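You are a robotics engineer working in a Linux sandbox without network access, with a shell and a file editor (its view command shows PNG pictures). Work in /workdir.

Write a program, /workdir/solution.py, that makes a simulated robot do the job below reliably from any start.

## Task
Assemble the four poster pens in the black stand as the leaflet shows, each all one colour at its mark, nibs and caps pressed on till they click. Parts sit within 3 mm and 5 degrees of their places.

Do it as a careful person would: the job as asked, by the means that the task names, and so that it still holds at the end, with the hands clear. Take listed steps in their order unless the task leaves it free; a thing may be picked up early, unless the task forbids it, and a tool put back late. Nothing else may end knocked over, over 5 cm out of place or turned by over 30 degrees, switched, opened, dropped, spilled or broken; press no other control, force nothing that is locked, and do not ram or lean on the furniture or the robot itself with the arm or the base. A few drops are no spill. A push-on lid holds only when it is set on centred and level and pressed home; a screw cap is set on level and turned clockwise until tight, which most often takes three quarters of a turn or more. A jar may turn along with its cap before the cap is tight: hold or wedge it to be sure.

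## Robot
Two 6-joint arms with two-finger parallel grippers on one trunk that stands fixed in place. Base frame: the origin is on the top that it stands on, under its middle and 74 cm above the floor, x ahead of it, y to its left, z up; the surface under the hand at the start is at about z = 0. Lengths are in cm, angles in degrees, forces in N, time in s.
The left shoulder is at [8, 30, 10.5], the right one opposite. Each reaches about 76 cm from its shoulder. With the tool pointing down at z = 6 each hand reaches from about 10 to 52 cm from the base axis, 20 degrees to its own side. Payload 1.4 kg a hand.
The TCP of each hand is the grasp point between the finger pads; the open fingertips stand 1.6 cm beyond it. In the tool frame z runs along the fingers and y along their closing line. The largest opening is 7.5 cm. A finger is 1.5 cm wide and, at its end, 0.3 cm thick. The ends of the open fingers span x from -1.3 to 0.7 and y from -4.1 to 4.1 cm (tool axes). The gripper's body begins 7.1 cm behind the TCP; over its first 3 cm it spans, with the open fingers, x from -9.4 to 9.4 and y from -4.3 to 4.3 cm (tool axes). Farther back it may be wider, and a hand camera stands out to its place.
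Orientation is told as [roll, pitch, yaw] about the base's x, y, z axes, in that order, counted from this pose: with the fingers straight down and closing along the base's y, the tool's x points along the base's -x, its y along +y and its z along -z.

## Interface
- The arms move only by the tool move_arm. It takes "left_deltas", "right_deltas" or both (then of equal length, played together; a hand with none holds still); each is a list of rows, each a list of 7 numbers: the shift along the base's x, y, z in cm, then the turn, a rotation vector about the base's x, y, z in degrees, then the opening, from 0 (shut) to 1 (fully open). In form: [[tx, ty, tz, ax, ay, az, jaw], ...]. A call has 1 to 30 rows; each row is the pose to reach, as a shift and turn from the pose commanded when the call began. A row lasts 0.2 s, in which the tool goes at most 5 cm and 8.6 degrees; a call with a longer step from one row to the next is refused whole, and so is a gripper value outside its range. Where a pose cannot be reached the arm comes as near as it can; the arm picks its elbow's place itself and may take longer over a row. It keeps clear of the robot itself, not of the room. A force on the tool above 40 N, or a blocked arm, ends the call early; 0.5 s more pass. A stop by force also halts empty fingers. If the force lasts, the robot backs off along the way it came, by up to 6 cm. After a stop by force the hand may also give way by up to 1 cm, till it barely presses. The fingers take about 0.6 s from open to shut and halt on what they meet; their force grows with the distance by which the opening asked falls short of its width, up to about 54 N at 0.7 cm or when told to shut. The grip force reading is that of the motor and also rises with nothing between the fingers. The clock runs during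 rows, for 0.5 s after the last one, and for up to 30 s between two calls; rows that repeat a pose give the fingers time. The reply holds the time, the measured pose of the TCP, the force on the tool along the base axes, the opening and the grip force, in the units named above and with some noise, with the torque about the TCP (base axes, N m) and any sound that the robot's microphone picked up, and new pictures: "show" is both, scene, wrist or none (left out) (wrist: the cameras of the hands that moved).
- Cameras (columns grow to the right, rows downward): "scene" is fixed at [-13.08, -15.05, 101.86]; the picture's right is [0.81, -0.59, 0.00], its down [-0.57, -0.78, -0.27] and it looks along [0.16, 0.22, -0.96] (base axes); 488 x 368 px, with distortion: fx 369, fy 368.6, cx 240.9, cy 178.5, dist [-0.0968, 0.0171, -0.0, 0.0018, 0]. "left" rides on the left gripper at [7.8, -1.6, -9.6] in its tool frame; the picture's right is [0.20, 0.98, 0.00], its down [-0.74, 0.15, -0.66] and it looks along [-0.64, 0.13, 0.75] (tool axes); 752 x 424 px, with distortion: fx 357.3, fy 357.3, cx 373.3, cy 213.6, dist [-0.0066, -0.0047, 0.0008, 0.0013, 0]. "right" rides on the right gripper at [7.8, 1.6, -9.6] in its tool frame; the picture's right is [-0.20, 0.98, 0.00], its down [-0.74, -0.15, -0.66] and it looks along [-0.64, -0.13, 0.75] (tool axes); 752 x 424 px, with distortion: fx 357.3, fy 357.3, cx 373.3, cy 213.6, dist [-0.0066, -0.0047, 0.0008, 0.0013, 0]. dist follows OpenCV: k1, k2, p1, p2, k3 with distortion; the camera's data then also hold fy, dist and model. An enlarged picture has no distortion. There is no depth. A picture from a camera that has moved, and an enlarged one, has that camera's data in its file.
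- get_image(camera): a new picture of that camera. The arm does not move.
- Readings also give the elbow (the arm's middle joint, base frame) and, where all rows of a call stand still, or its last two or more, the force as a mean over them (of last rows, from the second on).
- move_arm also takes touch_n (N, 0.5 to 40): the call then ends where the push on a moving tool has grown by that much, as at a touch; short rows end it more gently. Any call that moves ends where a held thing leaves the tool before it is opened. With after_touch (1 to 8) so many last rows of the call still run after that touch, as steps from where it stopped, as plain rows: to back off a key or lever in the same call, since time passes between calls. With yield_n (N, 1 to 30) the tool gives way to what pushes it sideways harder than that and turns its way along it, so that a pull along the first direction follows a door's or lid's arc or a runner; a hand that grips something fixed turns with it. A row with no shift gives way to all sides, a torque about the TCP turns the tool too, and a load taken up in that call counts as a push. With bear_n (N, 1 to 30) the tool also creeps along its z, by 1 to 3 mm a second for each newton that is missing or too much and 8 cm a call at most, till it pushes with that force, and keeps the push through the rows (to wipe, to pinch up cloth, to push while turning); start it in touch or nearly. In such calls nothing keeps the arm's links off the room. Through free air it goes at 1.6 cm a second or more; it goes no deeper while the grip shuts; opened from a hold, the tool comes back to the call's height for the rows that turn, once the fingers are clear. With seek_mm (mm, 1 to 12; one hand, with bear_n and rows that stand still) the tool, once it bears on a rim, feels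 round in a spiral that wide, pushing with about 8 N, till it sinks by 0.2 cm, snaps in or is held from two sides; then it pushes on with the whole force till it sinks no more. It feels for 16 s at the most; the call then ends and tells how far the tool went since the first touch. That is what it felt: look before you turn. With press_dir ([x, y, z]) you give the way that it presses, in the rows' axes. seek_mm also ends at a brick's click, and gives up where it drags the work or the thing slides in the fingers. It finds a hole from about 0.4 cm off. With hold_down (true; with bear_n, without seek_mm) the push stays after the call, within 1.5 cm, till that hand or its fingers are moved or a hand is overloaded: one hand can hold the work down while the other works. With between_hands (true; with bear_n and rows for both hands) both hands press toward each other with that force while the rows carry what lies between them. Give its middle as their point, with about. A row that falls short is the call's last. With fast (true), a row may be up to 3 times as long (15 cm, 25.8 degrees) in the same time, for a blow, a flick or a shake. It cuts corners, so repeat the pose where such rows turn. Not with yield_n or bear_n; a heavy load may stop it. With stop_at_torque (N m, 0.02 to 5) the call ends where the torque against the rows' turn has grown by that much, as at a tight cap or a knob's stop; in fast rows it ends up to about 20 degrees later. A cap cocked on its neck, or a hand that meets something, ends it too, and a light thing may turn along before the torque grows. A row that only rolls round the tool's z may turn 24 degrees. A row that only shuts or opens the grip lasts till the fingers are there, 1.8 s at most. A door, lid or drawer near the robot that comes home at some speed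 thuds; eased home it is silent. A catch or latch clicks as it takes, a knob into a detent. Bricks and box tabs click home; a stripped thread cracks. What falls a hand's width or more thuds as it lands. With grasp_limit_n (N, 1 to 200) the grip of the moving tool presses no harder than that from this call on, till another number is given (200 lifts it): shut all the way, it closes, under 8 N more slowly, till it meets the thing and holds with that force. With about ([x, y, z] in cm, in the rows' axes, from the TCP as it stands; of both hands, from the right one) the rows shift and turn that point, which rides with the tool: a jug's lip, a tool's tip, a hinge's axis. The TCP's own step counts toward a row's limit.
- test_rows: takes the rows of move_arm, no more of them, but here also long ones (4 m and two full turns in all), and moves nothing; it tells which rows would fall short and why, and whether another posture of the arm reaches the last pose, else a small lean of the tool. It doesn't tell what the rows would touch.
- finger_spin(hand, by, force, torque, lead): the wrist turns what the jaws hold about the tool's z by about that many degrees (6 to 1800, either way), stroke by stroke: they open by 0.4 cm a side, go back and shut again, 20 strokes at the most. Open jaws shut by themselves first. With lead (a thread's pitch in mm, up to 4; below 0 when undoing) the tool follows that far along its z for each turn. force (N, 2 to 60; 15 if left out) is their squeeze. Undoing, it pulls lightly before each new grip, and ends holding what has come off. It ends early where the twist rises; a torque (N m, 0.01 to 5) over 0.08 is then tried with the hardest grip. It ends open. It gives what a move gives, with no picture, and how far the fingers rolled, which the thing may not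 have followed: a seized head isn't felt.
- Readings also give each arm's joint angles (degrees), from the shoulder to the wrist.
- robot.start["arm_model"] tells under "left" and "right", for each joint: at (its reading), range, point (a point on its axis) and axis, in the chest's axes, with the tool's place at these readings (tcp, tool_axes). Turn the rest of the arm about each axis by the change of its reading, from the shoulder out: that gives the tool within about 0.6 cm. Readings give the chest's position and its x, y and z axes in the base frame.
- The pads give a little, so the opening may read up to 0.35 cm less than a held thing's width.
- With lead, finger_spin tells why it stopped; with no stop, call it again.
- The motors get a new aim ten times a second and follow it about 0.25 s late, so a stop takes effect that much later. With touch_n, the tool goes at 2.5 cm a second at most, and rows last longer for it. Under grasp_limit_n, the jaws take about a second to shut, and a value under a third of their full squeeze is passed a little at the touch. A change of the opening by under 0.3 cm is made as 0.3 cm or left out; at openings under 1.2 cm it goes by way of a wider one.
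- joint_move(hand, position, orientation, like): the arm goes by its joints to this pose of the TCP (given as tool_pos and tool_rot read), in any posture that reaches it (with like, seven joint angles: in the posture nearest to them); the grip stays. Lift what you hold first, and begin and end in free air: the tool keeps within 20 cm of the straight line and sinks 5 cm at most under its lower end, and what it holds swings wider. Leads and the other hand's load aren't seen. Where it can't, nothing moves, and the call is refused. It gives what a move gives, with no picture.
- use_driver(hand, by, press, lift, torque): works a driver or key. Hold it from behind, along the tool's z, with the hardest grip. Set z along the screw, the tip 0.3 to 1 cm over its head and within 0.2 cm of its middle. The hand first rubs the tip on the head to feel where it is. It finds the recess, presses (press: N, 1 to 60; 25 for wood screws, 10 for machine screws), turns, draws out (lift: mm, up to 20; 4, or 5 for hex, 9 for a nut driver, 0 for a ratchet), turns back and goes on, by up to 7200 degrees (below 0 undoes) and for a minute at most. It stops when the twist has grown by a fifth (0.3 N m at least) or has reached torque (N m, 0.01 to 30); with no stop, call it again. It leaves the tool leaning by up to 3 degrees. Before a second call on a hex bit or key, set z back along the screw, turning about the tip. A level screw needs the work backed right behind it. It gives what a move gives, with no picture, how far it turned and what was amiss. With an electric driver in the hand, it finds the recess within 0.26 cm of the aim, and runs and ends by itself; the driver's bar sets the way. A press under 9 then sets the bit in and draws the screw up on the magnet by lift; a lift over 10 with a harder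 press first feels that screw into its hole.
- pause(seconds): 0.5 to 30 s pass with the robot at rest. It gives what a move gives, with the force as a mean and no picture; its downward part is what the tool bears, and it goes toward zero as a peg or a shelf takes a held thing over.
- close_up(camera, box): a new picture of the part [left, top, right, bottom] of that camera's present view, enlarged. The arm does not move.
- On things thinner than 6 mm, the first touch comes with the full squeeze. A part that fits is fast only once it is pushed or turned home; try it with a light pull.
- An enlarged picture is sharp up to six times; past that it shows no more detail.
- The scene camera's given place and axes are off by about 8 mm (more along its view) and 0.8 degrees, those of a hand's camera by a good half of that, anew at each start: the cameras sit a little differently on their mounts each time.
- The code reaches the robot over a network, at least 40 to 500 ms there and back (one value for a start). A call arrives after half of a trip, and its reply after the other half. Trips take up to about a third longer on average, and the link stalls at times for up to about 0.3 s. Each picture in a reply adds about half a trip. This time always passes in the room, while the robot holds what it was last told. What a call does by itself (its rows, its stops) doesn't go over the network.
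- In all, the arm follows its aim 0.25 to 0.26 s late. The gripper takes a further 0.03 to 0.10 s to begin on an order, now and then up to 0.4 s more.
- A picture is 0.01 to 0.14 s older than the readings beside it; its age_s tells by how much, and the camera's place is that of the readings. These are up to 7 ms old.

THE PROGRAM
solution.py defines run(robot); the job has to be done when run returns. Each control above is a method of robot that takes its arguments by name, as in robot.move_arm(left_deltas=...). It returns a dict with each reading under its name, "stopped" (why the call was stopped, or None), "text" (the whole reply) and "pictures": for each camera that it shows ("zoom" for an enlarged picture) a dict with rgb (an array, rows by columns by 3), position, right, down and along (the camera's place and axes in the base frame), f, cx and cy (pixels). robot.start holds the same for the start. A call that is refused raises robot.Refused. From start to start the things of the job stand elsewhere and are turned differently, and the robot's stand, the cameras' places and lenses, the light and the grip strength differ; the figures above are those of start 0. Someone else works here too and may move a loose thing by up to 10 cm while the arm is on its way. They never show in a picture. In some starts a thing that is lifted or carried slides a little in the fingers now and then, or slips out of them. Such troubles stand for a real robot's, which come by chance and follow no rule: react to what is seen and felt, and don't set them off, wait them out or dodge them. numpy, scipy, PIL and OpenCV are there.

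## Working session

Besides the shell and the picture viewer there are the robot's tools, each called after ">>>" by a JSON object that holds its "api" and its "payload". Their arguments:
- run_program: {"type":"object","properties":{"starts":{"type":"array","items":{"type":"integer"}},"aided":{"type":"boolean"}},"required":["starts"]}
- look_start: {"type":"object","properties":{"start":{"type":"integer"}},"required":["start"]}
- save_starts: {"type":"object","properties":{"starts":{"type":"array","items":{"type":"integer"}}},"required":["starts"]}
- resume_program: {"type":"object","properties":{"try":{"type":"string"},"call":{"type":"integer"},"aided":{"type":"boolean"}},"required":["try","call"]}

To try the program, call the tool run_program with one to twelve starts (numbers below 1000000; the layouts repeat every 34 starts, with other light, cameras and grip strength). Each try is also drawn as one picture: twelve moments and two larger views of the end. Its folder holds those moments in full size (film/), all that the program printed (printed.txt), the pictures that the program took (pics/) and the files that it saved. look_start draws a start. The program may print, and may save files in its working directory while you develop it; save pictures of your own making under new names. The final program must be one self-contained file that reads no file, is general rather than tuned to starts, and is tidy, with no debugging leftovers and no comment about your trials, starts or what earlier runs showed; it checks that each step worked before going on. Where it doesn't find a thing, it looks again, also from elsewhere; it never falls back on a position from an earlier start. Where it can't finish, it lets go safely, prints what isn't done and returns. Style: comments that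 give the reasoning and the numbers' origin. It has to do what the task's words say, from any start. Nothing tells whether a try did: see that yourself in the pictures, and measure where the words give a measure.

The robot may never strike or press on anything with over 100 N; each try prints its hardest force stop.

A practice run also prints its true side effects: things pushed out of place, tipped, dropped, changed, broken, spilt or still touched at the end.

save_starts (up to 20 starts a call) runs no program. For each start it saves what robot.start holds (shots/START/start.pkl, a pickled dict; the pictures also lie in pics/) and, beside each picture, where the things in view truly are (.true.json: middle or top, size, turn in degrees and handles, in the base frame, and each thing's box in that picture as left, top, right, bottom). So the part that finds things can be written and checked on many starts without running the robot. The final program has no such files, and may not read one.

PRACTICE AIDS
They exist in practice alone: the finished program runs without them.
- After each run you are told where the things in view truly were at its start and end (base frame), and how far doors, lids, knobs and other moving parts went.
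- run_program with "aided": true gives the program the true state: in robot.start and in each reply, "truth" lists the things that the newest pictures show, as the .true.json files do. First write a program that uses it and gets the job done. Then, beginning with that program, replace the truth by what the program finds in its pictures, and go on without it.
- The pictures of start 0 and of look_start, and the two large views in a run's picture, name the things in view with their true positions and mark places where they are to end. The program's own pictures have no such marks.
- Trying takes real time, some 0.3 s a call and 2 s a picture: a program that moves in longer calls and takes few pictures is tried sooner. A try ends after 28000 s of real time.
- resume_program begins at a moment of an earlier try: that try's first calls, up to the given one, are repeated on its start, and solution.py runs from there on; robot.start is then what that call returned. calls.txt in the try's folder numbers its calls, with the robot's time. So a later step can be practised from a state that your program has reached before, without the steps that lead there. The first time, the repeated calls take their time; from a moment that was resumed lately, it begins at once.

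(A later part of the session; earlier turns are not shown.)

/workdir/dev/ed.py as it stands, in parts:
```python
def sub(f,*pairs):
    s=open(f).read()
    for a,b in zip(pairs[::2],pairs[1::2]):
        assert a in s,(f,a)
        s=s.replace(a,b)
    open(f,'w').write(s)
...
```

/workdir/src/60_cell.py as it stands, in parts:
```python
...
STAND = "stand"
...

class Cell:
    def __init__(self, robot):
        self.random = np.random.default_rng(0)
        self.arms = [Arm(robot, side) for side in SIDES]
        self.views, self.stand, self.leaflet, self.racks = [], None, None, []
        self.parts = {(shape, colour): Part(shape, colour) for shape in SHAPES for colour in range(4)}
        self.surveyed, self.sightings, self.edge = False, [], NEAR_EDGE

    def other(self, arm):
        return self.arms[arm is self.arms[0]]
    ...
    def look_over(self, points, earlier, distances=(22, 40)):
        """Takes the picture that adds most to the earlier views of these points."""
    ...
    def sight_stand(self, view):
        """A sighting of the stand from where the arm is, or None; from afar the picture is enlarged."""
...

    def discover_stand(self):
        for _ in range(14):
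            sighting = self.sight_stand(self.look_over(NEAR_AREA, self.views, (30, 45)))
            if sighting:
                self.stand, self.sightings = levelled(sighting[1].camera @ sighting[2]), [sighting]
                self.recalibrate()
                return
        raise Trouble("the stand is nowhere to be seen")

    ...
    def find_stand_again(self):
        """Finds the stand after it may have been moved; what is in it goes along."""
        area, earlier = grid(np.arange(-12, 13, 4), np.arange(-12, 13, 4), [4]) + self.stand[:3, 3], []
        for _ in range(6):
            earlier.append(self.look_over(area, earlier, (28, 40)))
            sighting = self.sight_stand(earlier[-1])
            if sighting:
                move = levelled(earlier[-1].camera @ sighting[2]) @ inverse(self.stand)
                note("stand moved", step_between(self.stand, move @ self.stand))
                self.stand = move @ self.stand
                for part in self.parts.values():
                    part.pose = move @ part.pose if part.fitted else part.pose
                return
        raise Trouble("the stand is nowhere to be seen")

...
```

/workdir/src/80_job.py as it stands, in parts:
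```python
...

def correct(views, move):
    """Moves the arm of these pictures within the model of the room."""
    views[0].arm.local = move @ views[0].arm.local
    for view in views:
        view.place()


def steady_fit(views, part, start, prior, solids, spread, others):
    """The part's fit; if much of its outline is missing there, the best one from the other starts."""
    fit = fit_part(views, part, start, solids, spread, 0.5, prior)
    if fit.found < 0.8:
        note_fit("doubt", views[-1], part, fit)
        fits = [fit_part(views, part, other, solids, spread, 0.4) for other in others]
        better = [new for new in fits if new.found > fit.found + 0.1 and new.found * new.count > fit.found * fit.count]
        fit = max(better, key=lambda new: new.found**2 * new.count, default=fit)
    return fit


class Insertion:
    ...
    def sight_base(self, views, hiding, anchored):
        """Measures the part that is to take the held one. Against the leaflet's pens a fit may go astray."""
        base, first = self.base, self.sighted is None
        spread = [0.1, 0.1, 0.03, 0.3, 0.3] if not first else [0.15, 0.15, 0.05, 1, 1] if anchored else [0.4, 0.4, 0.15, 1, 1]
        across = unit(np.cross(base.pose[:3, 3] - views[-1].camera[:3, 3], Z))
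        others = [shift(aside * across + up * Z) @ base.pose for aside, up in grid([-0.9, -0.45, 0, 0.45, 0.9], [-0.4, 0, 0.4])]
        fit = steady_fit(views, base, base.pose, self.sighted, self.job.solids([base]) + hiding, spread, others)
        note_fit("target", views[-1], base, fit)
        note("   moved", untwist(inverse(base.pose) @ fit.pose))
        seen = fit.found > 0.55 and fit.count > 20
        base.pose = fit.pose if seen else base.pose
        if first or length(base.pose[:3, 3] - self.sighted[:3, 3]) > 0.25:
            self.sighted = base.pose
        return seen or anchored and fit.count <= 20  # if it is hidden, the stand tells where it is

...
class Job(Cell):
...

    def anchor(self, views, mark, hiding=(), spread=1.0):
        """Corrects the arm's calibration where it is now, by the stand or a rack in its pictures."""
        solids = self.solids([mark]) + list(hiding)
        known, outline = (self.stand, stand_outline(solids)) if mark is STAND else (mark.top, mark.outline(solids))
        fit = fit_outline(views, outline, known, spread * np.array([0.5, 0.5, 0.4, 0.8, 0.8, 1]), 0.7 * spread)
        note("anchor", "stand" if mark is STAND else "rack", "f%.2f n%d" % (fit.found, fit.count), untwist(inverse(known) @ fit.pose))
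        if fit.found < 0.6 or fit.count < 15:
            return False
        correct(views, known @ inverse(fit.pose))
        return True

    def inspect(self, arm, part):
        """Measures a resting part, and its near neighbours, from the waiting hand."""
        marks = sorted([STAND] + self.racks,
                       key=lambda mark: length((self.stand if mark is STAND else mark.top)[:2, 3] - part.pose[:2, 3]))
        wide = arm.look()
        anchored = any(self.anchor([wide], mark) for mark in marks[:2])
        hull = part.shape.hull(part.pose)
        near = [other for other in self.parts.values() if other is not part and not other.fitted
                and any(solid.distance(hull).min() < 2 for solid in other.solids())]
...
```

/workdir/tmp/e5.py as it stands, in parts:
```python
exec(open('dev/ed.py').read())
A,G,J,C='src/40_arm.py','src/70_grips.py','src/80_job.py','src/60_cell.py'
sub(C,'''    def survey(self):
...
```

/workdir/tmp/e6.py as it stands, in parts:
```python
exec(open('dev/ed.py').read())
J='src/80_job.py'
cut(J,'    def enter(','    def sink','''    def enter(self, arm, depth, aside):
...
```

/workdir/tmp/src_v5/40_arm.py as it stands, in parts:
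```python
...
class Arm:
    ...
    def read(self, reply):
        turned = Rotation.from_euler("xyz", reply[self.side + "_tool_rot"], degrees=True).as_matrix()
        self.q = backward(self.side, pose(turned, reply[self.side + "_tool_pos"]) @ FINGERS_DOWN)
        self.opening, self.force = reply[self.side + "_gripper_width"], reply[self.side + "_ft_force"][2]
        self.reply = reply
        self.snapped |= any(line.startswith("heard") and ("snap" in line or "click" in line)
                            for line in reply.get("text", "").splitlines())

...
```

```bash
cd /workdir && mkdir -p tmp/src_v6 && cp src/*.py tmp/src_v6/ && python3 - <<'E'
exec(open('dev/ed.py').read())
sub('src/60_cell.py','''        for _ in range(6):
            earlier.append(self.look_over(area, earlier, (28, 40)))
            sighting = self.sight_stand(earlier[-1])
''','''        for _ in range(10):
            earlier.append(self.look_over(area, earlier, (28, 40)))
            if self.anchor(earlier[-1:], STAND):  # it has not moved after all
                return
            sighting = self.sight_stand(earlier[-1])
''')
# anchor and correct move to Cell
s=open('src/80_job.py').read()
i=s.index('    def anchor(self, views');j=s.index('    def inspect(self')
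anchor=s[i:j];s=s[:i]+s[j:]
i=s.index('def correct(views, move)');j=s.index('def steady_fit')
correct=s[i:j];s=s[:i]+s[j:]
open('src/80_job.py','w').write(s)
sub('src/60_cell.py','class Cell:\n',correct+'class Cell:\n','    def discover_stand(self):',anchor+'    def discover_stand(self):')
sub('src/80_job.py','return seen or anchored and fit.count <= 20  # if it is hidden, the stand tells where it is','return seen or anchored  # if it is hard to make out, the stand tells where it is')
E
cat src/70_grips.py; cat src/40_arm.py
```

```text
# ------------------------------------------------------------------------------------------------
# Grips. The part's axis lies between the pads; the fingers may lean from along it (0) to across it.
# ------------------------------------------------------------------------------------------------

# For each shape: its radius where it is held, that stretch of its length, and the heights down to
# which the fingers may come, the best first. They leave free what goes into a hole, and keep off the nib's flange.
HOLDS = {BARREL: (0.9, 3.2, 9.2, [6.8, 5.2, 3.6]), CORE: (0.58, 2.8, 7.8, [5.6, 4.2, 2.8]),
         NIB: (0.68, 1.1, 2.4, [1.4, 1.24]), CAP: (0.975, 0.2, 3.75, [1.5, 0.7, 2.3])}
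# At this lean the wrist is right above the part, so that pressing does not bend it.
BEST_LEAN = 13
TIP_CORNERS = [[FINGER_BACK[0], 0, FINGER_Z[0]], [FINGER_FRONT, 0, FINGER_Z[0]]]
FINGER_ENDS = np.array([ball[:3] for ball in hand_balls("left", 0.001) if ball[2] > -1.5])
PAD_RIM = np.array([[x, 0, z] for z in np.linspace(1.6, -1.6, 33) for x in np.linspace(finger_at(z)[0], FINGER_FRONT, 12)])


def fitting_grips(shape):
    """Grips with which a part can be put in: the tool's poses in its frame, leans, widths and costs."""
    waist, low, high, feet = HOLDS[shape]
    lean, reach, rank = grid(np.arange(BEST_LEAN - 102, 92, 6), np.arange(-1.5, 1.6, 0.12), range(len(feet))).T
    tools = shift(reach[:, None] * X) @ turn(1, -lean) @ FINGERS_DOWN @ shift(-FINGERTIP)
    pad = carry(tools, PAD_RIM)
    tools[:, 2, 3] += np.take(feet, rank.astype(int)) - np.where(abs(pad[..., 0]) < 0.8, pad[..., 2], 9).min(1)
    # The line of contact should be long, and well inside the pad.
    x, _, z = np.moveaxis(carry(inverse(tools), np.linspace(low, high, 60)[:, None] * Z), -1, 0)
    inside = np.min([1.6 - z, z + 2, FINGER_FRONT - x, 0.75 * (x - finger_at(z)[0])], 0)
    contact = ramp(inside, 0, 0.45).mean(1) * (high - low)
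    cost = 2 * ramp(contact, 1.1, 0.3) + ramp(contact, 2.2, 0) + abs(lean - BEST_LEAN) / 30
    # The camera has to see the part's foot and what is below it: its picture ends 10 degrees off the
    # tool's z. The top of a long part must stay out of the gripper's body.
    x, _, z = np.moveaxis(carry(inverse(tools), [-1.5 * Z, shape.length * Z]), -1, 0)
    sight = np.degrees(np.arctan2(7.8 - x[:, 0], 9.6 + z[:, 0]))
    cost += ramp(sight, 19, 13) + 0.6 * rank
    good = (contact > 0.35) & (sight > 13) & (z[:, 1] > -4.5)
    return tools[good], lean[good], np.full(good.sum(), 2 * waist), cost[good]


def rough_grips(shape):
    """Grips that only have to lay a part down elsewhere: across it, aslant, or end to end."""
    top = HOLDS[shape][2]
    leans, heights, depths = np.r_[-120:-30:10, 50:140:10], np.linspace(0.4, top - 0.4, 5), [1.25, 1.0, 0.7, 0.4]
    slants = [-55, -35, 35, 55] + [-75, 75] * (shape in (NIB, CAP))
    rows = [grid([0], leans, heights, depths, [0]), grid(slants, leans[leans % 20 == 10], heights[1:-1], depths[:3], [0])]
    if shape in (NIB, CAP):
        rows.append(grid([-90, 90], [90], [top / 2], [1.35, 1.1, 0.8, 0.5], [0.45, 0.2, -0.1, -0.45]))
    if shape is NIB:  # when its flange lies against something, there is still room beside its plug
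        rows.append(grid([0], leans, [-0.3, -0.1, 0.1], depths, [0]))
    slant, lean, height, depth, aside = np.vstack(rows).T
    tools = shift(height[:, None] * Z) @ turn(0, slant) @ turn(1, -lean) @ FINGERS_DOWN @ shift(-np.c_[aside, 0 * aside, depth])
    # The fingers have to span all of the part that is between them, or within 2 mm of that.
    x, y, z = np.moveaxis(carry(inverse(tools), shape.skin), -1, 0)
    between = (x > finger_at(z)[0] - 0.2) & (x < FINGER_FRONT + 0.2) & (z < FINGERTIP[2] + 0.2)
    low, high = np.where(between, y, 9).min(1), np.where(between, y, -9).max(1)
    # Down at the table the hand can lean 33 degrees to the side of its rail, and 43 to that of its camera.
    rail = 90 - lean % 180
    cost = abs(rail) / 60 + 2 * ramp(abs(rail + 5), 30, 45) + ramp(depth, 0.9, 1.4) + abs(2 * height / top - 1) + abs(aside)
    # A part that is taken aslant swings round as the fingers shut, and may slip away.
    cost += np.where(abs(slant) < 90, abs(slant) / 16, 1.5 * (shape is NIB)) + ramp(height, 0.4, -0.3)
    return tools @ shift((low + high)[:, None] / 2 * Y), lean, high - low, cost


GRIPS = {(shape, rough): (rough_grips if rough else fitting_grips)(shape) for shape in SHAPES for rough in (False, True)}


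def raised(at, height):
    return shift(np.multiply.outer(height, Z)) @ at


def stretch(arm, at):
    """The cost of working far from the shoulder, where the joints' friction moves the hand most."""
    return 2 * ramp(length(at[:2, 3] - [6, 30 * SIDES[arm.side]]), 30, 70)


@dataclasses.dataclass
class Pick:
    """A way to take a part."""

    arm: Arm
    rough: bool
    lean: float
    tool: np.ndarray
    off: np.ndarray  # the shift from that pose to where the hand waits
    opening: float
    width: float  # the opening and the part's pose in the tool frame, once the fingers have shut
    held: np.ndarray
    cost: float
    onward: tuple = ()  # the goal for which it was planned, and from how far above it is reached
    interim: bool = False  # the part is only to be put down elsewhere


def pressing(arm, q, place, force):
    """The joints are springs: with this command they push straight down at place, and not to the side."""
    return q + torques(arm.true_links(q), place, -force * Z) / STIFFNESS


def can_press(tool):
    """Fingers that lie across the pen cannot press: the wrist would give way."""
    return angle_between(tool[:3, 2], -Z) < 35


def cramped(space, q, place):
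    """The cost of pressing from postures in which the robot would not take the command for a firm push."""
    command = pressing(space.arm, q, place, 30)
    return 5 * ramp(np.minimum(space.from_barred(command), joint_room(command) / 3 + 1), 0.8, -0.8)


def way_off(arm, part, tools):
    """The shifts that take open fingers clear of a part: up or, if a pen is too tall for that, sideways."""
    # The hand may sag by a centimetre on arrival; and a part that is lifted has to leave its hole.
    above = part.shape.hull(part.pose)[:, 2].max() - carry(tools, TIP_CORNERS)[..., 2].min(-1) + 1.5
    up, aside = np.maximum(above, part.shape.sunk + 1.3)[..., None] * Z, 0.2 * Z - 3 * unit(tools[..., :3, 0] * [1, 1, 0])
    return np.where(part.fitted & (arm.room(arm.joints_for(shift(up) @ tools))[..., None] < 3), aside, up)


def surroundings(cell, part):
    """A function that gives, for clouds of points, the distance from the table and from what is near the part.

    What seems to cut into the part must be that much farther off."""
    hull = part.shape.hull(part.pose)
    gaps = [(solid, solid.distance(hull).min()) for solid in cell.solids([part])]
    near = [(solid, min(gap, 0) * (gap > -0.45 and abs(part.pose[2, 2]) < 0.9)) for solid, gap in gaps if gap < 7]
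    return lambda points: np.min([solid.distance(points).min(-1) - cut for solid, cut in near] + [points[..., 2].min(-1)], 0)


def picks(cell, arm, part, rough, near=None):
    """Yields the best pick for each slope of the fingers, the likeliest first; near limits them to one hand pose."""
    grips, leans, widths, costs = GRIPS[part.shape, rough]
    slopes = np.unique(grips[:, :3, :3].round(3), axis=0, return_inverse=True)[1].ravel()
    upright = abs(part.pose[2, 2]) > 0.9
    spin, number = grid(np.arange(0, 360, 15 if upright else 6), np.arange(len(grips))).astype(int).T
    tools = along(part.pose[:3, 2], part.pose[:3, 3]) @ turn(2, spin) @ grips[number]
    usable = (abs(tools[:, 2, 1]) < 0.23) & (tools[:, 2, 2] < -0.3) & (carry(tools, TIP_CORNERS)[..., 2].min(1) > 0.05)
    spin, number, tools = spin[usable], number[usable], tools[usable]
    off = way_off(arm, part, tools)
    room = np.minimum(arm.room(arm.joints_for(tools)), arm.room(arm.joints_for(shift(off) @ tools)))
    cost = costs[number] + ramp(room, 15, 3) + 5 * abs(tools[:, 2, 1]) + stretch(arm, part.pose) + length(off[:, :2])
    usable = room > 2
    if near is None:  # a grip that came to nothing is not the first choice again
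        cost += sum(1.5 * ramp(length(step_between(old, tools)[:, 3:]), 40, 10) for old in part.tried)
    else:
        apart = length(step_between(near.tool, tools)[:, 3:])
        usable &= (apart < 25) & (rough | (abs(leans[number] - near.lean) < 13)) & (angle_between(off, near.off) < 30)
        cost += apart / 8
    # The gaps between the part and the two fingers; in a tight spot one or both have to be small.
    gaps = [(0.65, 0.65), (0.35, 0.35)] if upright else list(itertools.product((0.65, 0.35, 0.2, 0.05), repeat=2))
    distance = surroundings(cell, part)
    for slope in sorted(set(slopes[number[usable]]), key=lambda slope: cost[usable & (slopes[number] == slope)].min()):
        rows, options = np.flatnonzero(usable & (slopes[number] == slope)), []
        if upright:  # nothing limits the depth of the grip, so the best few will do
            rows = rows[costs[number[rows]] <= np.sort(np.unique(costs[number[rows]]))[:3][-1]]
        for a, b in gaps:
            beside, openings = tools[rows] @ shift(Y * (a - b) / 2), widths[number[rows]] + a + b
            points = carry(beside, FINGER_ENDS + np.sign(FINGER_ENDS) * Y * openings[:, None, None] / 2)
            # Raised a little, the fingers' clearance is that to the sides and not that to what is below.
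            touch, side = distance(points), distance(points + 0.35 * Z)
            play = np.minimum(side, min(a, b))
            total = cost[rows] + 4 * ramp(play, 0.35, 0) + 0.5 * ramp(min(a, b), 0.65, 0.05) + 0.3 * ramp(touch, 0.15, 0)
            options += [(total[k], rows[k], openings[k], beside[k]) for k in np.flatnonzero((touch > 0.02) & (side > 0.04))]
        # The hand's body fares much the same in all options with one spin.
        options = list({spin[option[1]]: option for option in sorted(options, key=lambda option: -option[0])}.values())
        if not options:
            continue
        total, row, opening, tool = map(np.array, zip(*options))
        q, waiting = arm.joints_for(tool), arm.joints_for(shift(off[row]) @ tool)
        space = cell.space(arm, opening.max(), [part], other_at=parked(cell.other(arm).side))
        body = np.minimum(space.clearance(q, fingertips=False), space.clearance(waiting, fingertips=part.fitted))
        total += 2 * ramp(body, 1.5, 0.4) + (cramped(space, q, part.pose[:3, 3]) if part.fitted else 0)
        k = np.where(body > 0.4, total, np.inf).argmin()
        row, grip = row[k], number[row[k]]
        if body[k] > 0.4:
            yield Pick(arm, rough, leans[grip], tool[k], off[row], opening[k], widths[grip],
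                       inverse(turn(2, spin[row]) @ grips[grip]), total[k])


def placings(cell, arm, part, held, width, goal, rise):
    """The best tool pose that puts the held part at goal, coming from rise cm above; and its cost."""
    tools = goal @ turn(2, np.arange(0, 360, 10)) @ inverse(held)
    q = arm.joints_for(raised(tools[:, None], np.array([0, rise / 2, rise])))
    room = arm.room(q).min(1)
    tools, q, room = tools[room > 1], q[room > 1], room[room > 1]
    if not len(tools):
        return None, np.inf
    pen = [other for other in cell.parts.values() if other.colour == part.colour and other.fitted]
    space = cell.space(arm, width + 1, [part] + pen, other_at=parked(cell.other(arm).side))
    clear = space.clearance(q.reshape(-1, 6)).reshape(-1, 3).min(1)
    # The camera should see the place past the other pens.
    eyes = (raised(tools, rise) @ arm.mount)[:, :3, 3]
    mouth, others = carry(goal, circle(Z * (rise - 1.5), 1.0, 8)[0]), cell.solids([part] + pen)
    hidden = np.array([free > 0.2 and in_shadow(mouth, eye, others, 0.1).mean() for eye, free in zip(eyes, clear)])
    cost = 2 * ramp(clear, 1.8, 0.4) + 1.5 * ramp(room, 20, 4) + 3 * hidden + 1.5 * stretch(arm, goal) + abs(q[:, 0, 4]) / 90
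    # The grip that comes about differs a little from the planned one, so plans should not go to the limits.
    cost += 4 * ramp(clear, 0.7, 0.2) + 4 * ramp(room, 6, 1)
    cost[clear <= 0.2] = np.inf
    if part.shape in (NIB, CAP) and goal[2, 3] > STAND_SIZE[2] and can_press(tools[0]):
        cost += cramped(space, q[:, 0], goal[:3, 3])
    return tools[cost.argmin()], cost.min()


def plan(cell, part, onward=(), rough=False, near=None):
    """The cheapest pick (from which the part can go onward) or None; and the cost of it all."""
    best, best_cost = None, np.inf
    for arm in [near.arm] if near else cell.arms:
        for pick in picks(cell, arm, part, rough, near):
            if pick.cost > best_cost + 1.5:
                break
            # If one arm's move of the part was not enough, the other arm may reach a better spot.
            cost = pick.cost + 0.3 * (abs(arm.q - parked(arm.side)).max() < 8) + 2 * (rough and arm is part.mover)
            if cost < best_cost and onward:
                cost += placings(cell, arm, part, pick.held, pick.width, *onward)[1]
            if cost < best_cost:
                best, best_cost = dataclasses.replace(pick, onward=onward), cost
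    note("plan", part.name, "rough" * rough, best and '%s lean %d open %.2f cost %.2f %.2f' % (best.arm.side, best.lean, best.opening, best.cost, best_cost), best and best.held[:3, 3])
    return best, best_cost


# ------------------------------------------------------------------------------------------------
# Shoves. Where a part lies too tight for a grip, the shut fingertips push it into the open.
# ------------------------------------------------------------------------------------------------

SHOVE_LENGTH, SHOVE_HOVER = 4.0, 3.5


def shove_lines(cell, part):
    """Strokes that do not drive the part into anything: the fingertips' start, the way and a cost."""
    skin, balls = carry(part.pose, part.shape.skin[::3]), part.shape.balls(part.pose)
    floor = np.r_[part.shape.middle(part.pose)[:2], skin[:, 2].min()]
    starts = floor + grid(*[np.arange(-6, 6, 0.2)] * 2, [0.3])
    gap = KDTree(skin[:, :2]).query(starts[:, :2])[0]
    starts = starts[(gap > 0.3) & (gap < 0.9) & (surroundings(cell, part)(starts[:, None]) > 0.25)]
    # What the part lies on is not in its way.
    solids = [solid for solid in cell.solids([part]) if floor[2] < 0.7 or solid.distance(floor[None] - 0.3 * Z)[0] > 0]
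    for heading in range(0, 360, 15):
        frame = shift(floor) @ turn(2, heading)
        moved = balls[:, :3] + np.arange(SHOVE_LENGTH)[:, None, None] * frame[:3, 0]
        room = np.min([(solid.distance(moved) - balls[:, 3]).min(1) for solid in solids], 0)
        ahead, aside, _ = np.moveaxis((skin - starts[:, None]) @ frame[:3, :3], -1, 0)
        hits = ((ahead > 0) & (ahead < 1.2) & (abs(aside) < 0.2)).any(1) & (aside.min(1) < -0.1) & (aside.max(1) > 0.1)
        for k in cell.random.permutation(np.flatnonzero(hits & (room.min() > room[0] - 0.15)))[:10]:
            # A stroke far off the middle only swings the part round.
            cost = 2 * abs(aside[k].mean()) / np.ptp(aside[k]) + 4 * ramp(room[-1], 2.5, 0) + cell.random.uniform(0, 1)
            yield starts[k], SHOVE_LENGTH * frame[:3, 0], cost


def plan_shove(cell, part, near=None):
    """The cheapest shove (arm, tool pose, way) or None; near limits it to the slope of an earlier one."""
    spin, lean, tilt = cell.random.uniform([0, -30, -25], [360, 40, 25], (1000, 3)).T
    hands = near[1][None] if near else turn(2, spin) @ turn(1, -lean) @ turn(0, tilt) @ FINGERS_DOWN
    hands = pose(hands[:, :3, :3]) @ shift(-FINGERTIP)
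    hands = raised(hands, -carry(hands, TIP_CORNERS)[..., 2].min(1))
    distance, ends, best, best_cost = surroundings(cell, part), carry(hands, FINGER_ENDS), None, np.inf
    spaces = [cell.space(arm, 0, [part], parked(cell.other(arm).side)) for arm in (near[:1] if near else cell.arms)]
    for start, way, cost in sorted(shove_lines(cell, part), key=lambda line: line[2]):
        if cost > best_cost - 0.5:
            break
        steps = start + np.array([SHOVE_HOVER * Z, 0 * way, way / 2, way, way + SHOVE_HOVER * Z])
        play = np.min([distance(ends + steps[1])] + [solid.distance(ends + steps[1]).min(1) for solid in part.solids()], 0)
        k = np.flatnonzero(play > 0.03)
        k = k[distance(ends[k] + steps[2:4, None, None]).min(0) > 0.03]
        tools = shift(steps) @ hands[k, None]
        for space in spaces:
            arm, q = space.arm, space.arm.joints_for(tools)
            hidden = behind_hand(carry(inverse(tools[:, 0]), part.shape.hull(part.pose)[::7]), arm.mount[:3, 3], 0).mean(1)
            total = cost + 3 * ramp(play[k], 0.25, 0) + 4 * hidden + stretch(arm, part.pose) + angle_between(hands[k, :3, 2], -Z) / 40
            rows = cell.random.permutation(np.flatnonzero((arm.room(q).min(1) > 4) & (total < best_cost)))[:40]
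            body = space.clearance(q[rows].reshape(-1, 6), fingertips=False).reshape(-1, len(steps)).min(1)
            total = total[rows] + np.where(body > 0.4, 3 * ramp(body, 1.5, 0.4), np.inf)
            if total.min(initial=np.inf) < best_cost:
                best, best_cost = (arm, tools[rows[total.argmin()], 1], way), total.min()
    note("plan shove", part.name, best and best[0].side, best_cost, best and best[2])
    return best

# ------------------------------------------------------------------------------------------------
# One arm: its readings, its calibration and its moves
# ------------------------------------------------------------------------------------------------

class Trouble(Exception):
    """A step did not work out; the caller looks again and retries."""


class Arm:
    def __init__(self, robot, side):
        self.robot, self.side = robot, side
        self.lens = Lens(robot.start["pictures"][side])
        self.white = np.ones(3)
        self.mount = self.finger_mount = nominal_mount(side)
        # The calibration, and a correction of it that holds where the hand is now.
        self.errors, self.base, self.local = np.zeros(6), np.eye(4), np.eye(4)
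        self.part, self.held = None, None  # what it holds, and that thing's pose in the tool frame
        self.interim = self.snapped = self.adrift = False
        self.refused = []  # postures at which the robot would not go on
        self.read(robot.start)
        self.home = self.command = self.origin = self.q  # origin: from where the robot counts its rows
        self.jaw, self.tare = self.opening, self.force

    def read(self, reply):
        turned = Rotation.from_euler("xyz", reply[self.side + "_tool_rot"], degrees=True).as_matrix()
        self.q = backward(self.side, pose(turned, reply[self.side + "_tool_pos"]) @ FINGERS_DOWN)
        self.opening, self.force = reply[self.side + "_gripper_width"], reply[self.side + "_ft_force"][2]
        self.reply = reply
        self.snapped |= any(line.startswith("heard") and ("snap" in line or "click" in line)
                            for line in reply.get("text", "").splitlines())

    def true_links(self, q):
        return [self.local @ self.base @ frame for frame in links(self.side, q + self.errors + sag(q))]

    def true_tool(self, q):
        return self.local @ self.base @ forward(self.side, q + self.errors + sag(q))

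    def joints_for(self, tool):
        q = backward(self.side, inverse(self.local @ self.base) @ tool) - self.errors
        return q - sag(q - sag(q))

    def room(self, q):
        """Degrees left to the nearest end of a joint's range: that of the command, or the joint's true stop."""
        return np.minimum(joint_room(q), joint_room(q + self.errors))

    @property
    def tool(self):
        return self.true_tool(self.q)

    @property
    def bearing(self):
        """Whether the hand bears down on something; in free air the reading wanders by up to 4 N."""
        return self.force - self.tare > 7

    def play(self, rows, jaw=None, **options):
        """Commands these joint poses, one every 0.2 s; False if the robot cut that short."""
        self.jaw = self.jaw if jaw is None else jaw
        for first in range(0, len(rows), 30):
            chunk = np.array(rows[first:first + 30])
            steps = step_between(forward(self.side, self.origin), forward(self.side, chunk))
            deltas = np.c_[steps, np.full(len(chunk), np.clip(self.jaw / FULL_OPENING, 0, 1))].tolist()
            try:
                reply = self.robot.move_arm(**{self.side + "_deltas": deltas}, **options)
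            except self.robot.Refused as refusal:
                raise Trouble("the %s arm refused a move: %s" % (self.side, refusal)) from refusal
            self.read(reply)
            self.command = self.origin = chunk[-1]
            note_text(reply, self)
            # Where the joints' errors add up to 6 cm, the robot takes the arm for blocked although it has
            # arrived, and counts the next rows from the reading.
            if "blocked" in (reply["stopped"] or "") and length((self.q - self.command) * HAND_TRAVEL) < 3:
                self.origin = self.q
            elif reply["stopped"] or "out of reach" in reply["text"]:
                note("STOP", [l for l in reply["text"].split("\n") if "reach" in l], reply["stopped"], chunk[-1])
                self.refused += [self.q] * ("would meet" in reply["text"])
                self.command, self.origin, self.adrift = self.q, self.q, True  # where the command stopped is not told
                return False
        return True

    def follow(self, way, speed=2.5):
        rows = []
        for a, b in zip([self.command, *way[1:]], way[1:]):
            q = np.linspace(a, b, 20)
            steps = step_between(forward(self.side, q[:-1]), forward(self.side, q[1:]))
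            count = int(19 * max(length(steps[:, :3]).max() / speed, length(steps[:, 3:]).max() / (2.8 * speed))) + 1
            rows += list(np.linspace(a, b, count + 1)[1:])
        if not self.play(rows + rows[-1:]):
            return False
        self.tare = self.force
        if self.adrift:  # only this control takes a pose rather than a step
            at = forward(self.side, self.command) @ FINGERS_DOWN
            angles = Rotation.from_matrix(at[:3, :3]).as_euler("xyz", degrees=True)
            with contextlib.suppress(self.robot.Refused):
                self.read(self.robot.joint_move(hand=self.side, position=at[:3, 3].tolist(), orientation=angles.tolist(),
                                                like=list(self.reply[self.side + "_joint angles"])))
                note("resync", self.q - self.command)
                self.origin, self.adrift = self.command, False
        return True

    def slide(self, goal, speed=0.8, **options):
        """Moves the tool along a straight line. The command keeps its lead over the reading, which is
        what gravity and friction take; so repeating the move makes up for what is left."""
        step = step_between(self.tool, goal)
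        count = int(max(length(step[:3]), length(step[3:]) / 4) / speed) + 1
        rows = self.joints_for(stepped(self.tool, step * np.linspace(0, 1, count + 1)[1:, None]))
        if self.room(rows).min() < -1:
            raise Trouble("the %s arm cannot reach" % self.side)
        if not self.play(rows[[*range(count), -1]] + self.command - self.q, **options):
            raise Trouble("the %s arm was stopped" % self.side)
        note_miss(self.miss(goal))
        return self.miss(goal)

    def miss(self, goal):
        """How far the held part's foot, or else the fingertips, still have to go."""
        point = [self.held[:3, 3] if self.part else FINGERTIP]
        return (carry(goal, point) - carry(self.tool, point))[0]

    def settle(self, goal, within, tries):
        """Repeats a move till it ends near enough (sideways, in height): the joints stick and slip."""
        for _ in range(tries):
            miss = self.slide(goal)
            if length(miss[:2]) < within[0] and abs(miss[2]) < within[1]:
                return True
            if self.bearing and miss[2] < 0:
                break
        return False

    def set_jaw(self, opening, **options):
        change = abs(opening - self.jaw)
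        if 0.03 < change < 0.35:  # the gripper does not make small changes
            self.play([self.command], jaw=opening + 0.7)
        if change > 0.03 or options:
            self.play([self.command], jaw=opening, **options)

    def look(self):
        picture = self.robot.get_image(camera=self.side)["pictures"][self.side]
        white = white_of(picture["rgb"])
        self.white = self.white if white is None else white
        return View(picture, self)

    def zoom(self, px, times):
        half = self.lens.size / 2 / times
        middle = np.clip(px, half, self.lens.size - half)
        box = [int(v) for v in np.r_[middle - half, middle + half]]
        return View(self.robot.close_up(camera=self.side, box=box)["pictures"]["zoom"], self)

    def frame(self, points, margin):
        """An enlarged picture of these points, with a margin in cm round them."""
        points = carry(inverse(self.tool @ self.mount), points)
        px, spare = self.lens.pixels(points), margin * self.lens.f / points[:, 2:]
        low, high = np.maximum((px - spare).min(0), 0), np.minimum((px + spare).max(0), self.lens.size)
        return self.zoom((low + high) / 2, np.clip((self.lens.size / np.maximum(high - low, 1)).min(), 1.2, 5))
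```

```bash
cd /workdir && cat tmp/h2.py; ls runs | tail -40
```

```text
import re,glob,pickle,numpy as np,collections
R=collections.defaultdict(list)
for d in sorted(glob.glob('runs/03[124]_*/log.txt')):
    L=open(d).read().split('\n');n=0
    for i,l in enumerate(L):
        if l.startswith('held #'): last=l.split()[3]
        if l.startswith('pick'): n=0;lean=int(l.split()[2])
        n+=l=='blocked'
        if l.startswith('in '):
            v=[np.array(x.split(),float) for x in re.findall(r'\[([^]]*)\]',l)];a=float(l.split()[-1])
            R[last,'top' if -10<lean<35 else 'side' if lean>35 else 'back'].append((a,np.sqrt(max(0,v[1][0]**2+v[1][1]**2-a*a)),v[1][2],n))
for k,v in sorted(R.items()):
    v=np.array(v);print(k,len(v),'ahead %.2f+-%.2f side rms %.2f z %.2f+-%.2f'%(v[:,0].mean(),v[:,0].std(),np.sqrt((v[:,1]**2).mean()),v[:,2].mean(),v[:,2].std()),'blocked',sorted(v[v[:,3]>0,3].astype(int).tolist()))
028_start33
029_start34
029_start35
029_start45
029_start48
029_start53
029_start60
030_start37
030_start40
030_start43
030_start55
030_start61
030_start66
030_start79
030_start82
031_start39
031_start40
031_start61
031_start74
031_start82
031_start95
032_start108
032_start116
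032_start120
032_start129
032_start77
032_start89
033_start129
034_start142
034_start163
034_start36
034_start38
034_start41
034_start42
034_start44
034_start46
034_start47
034_start49
034_start50
034_start51
```

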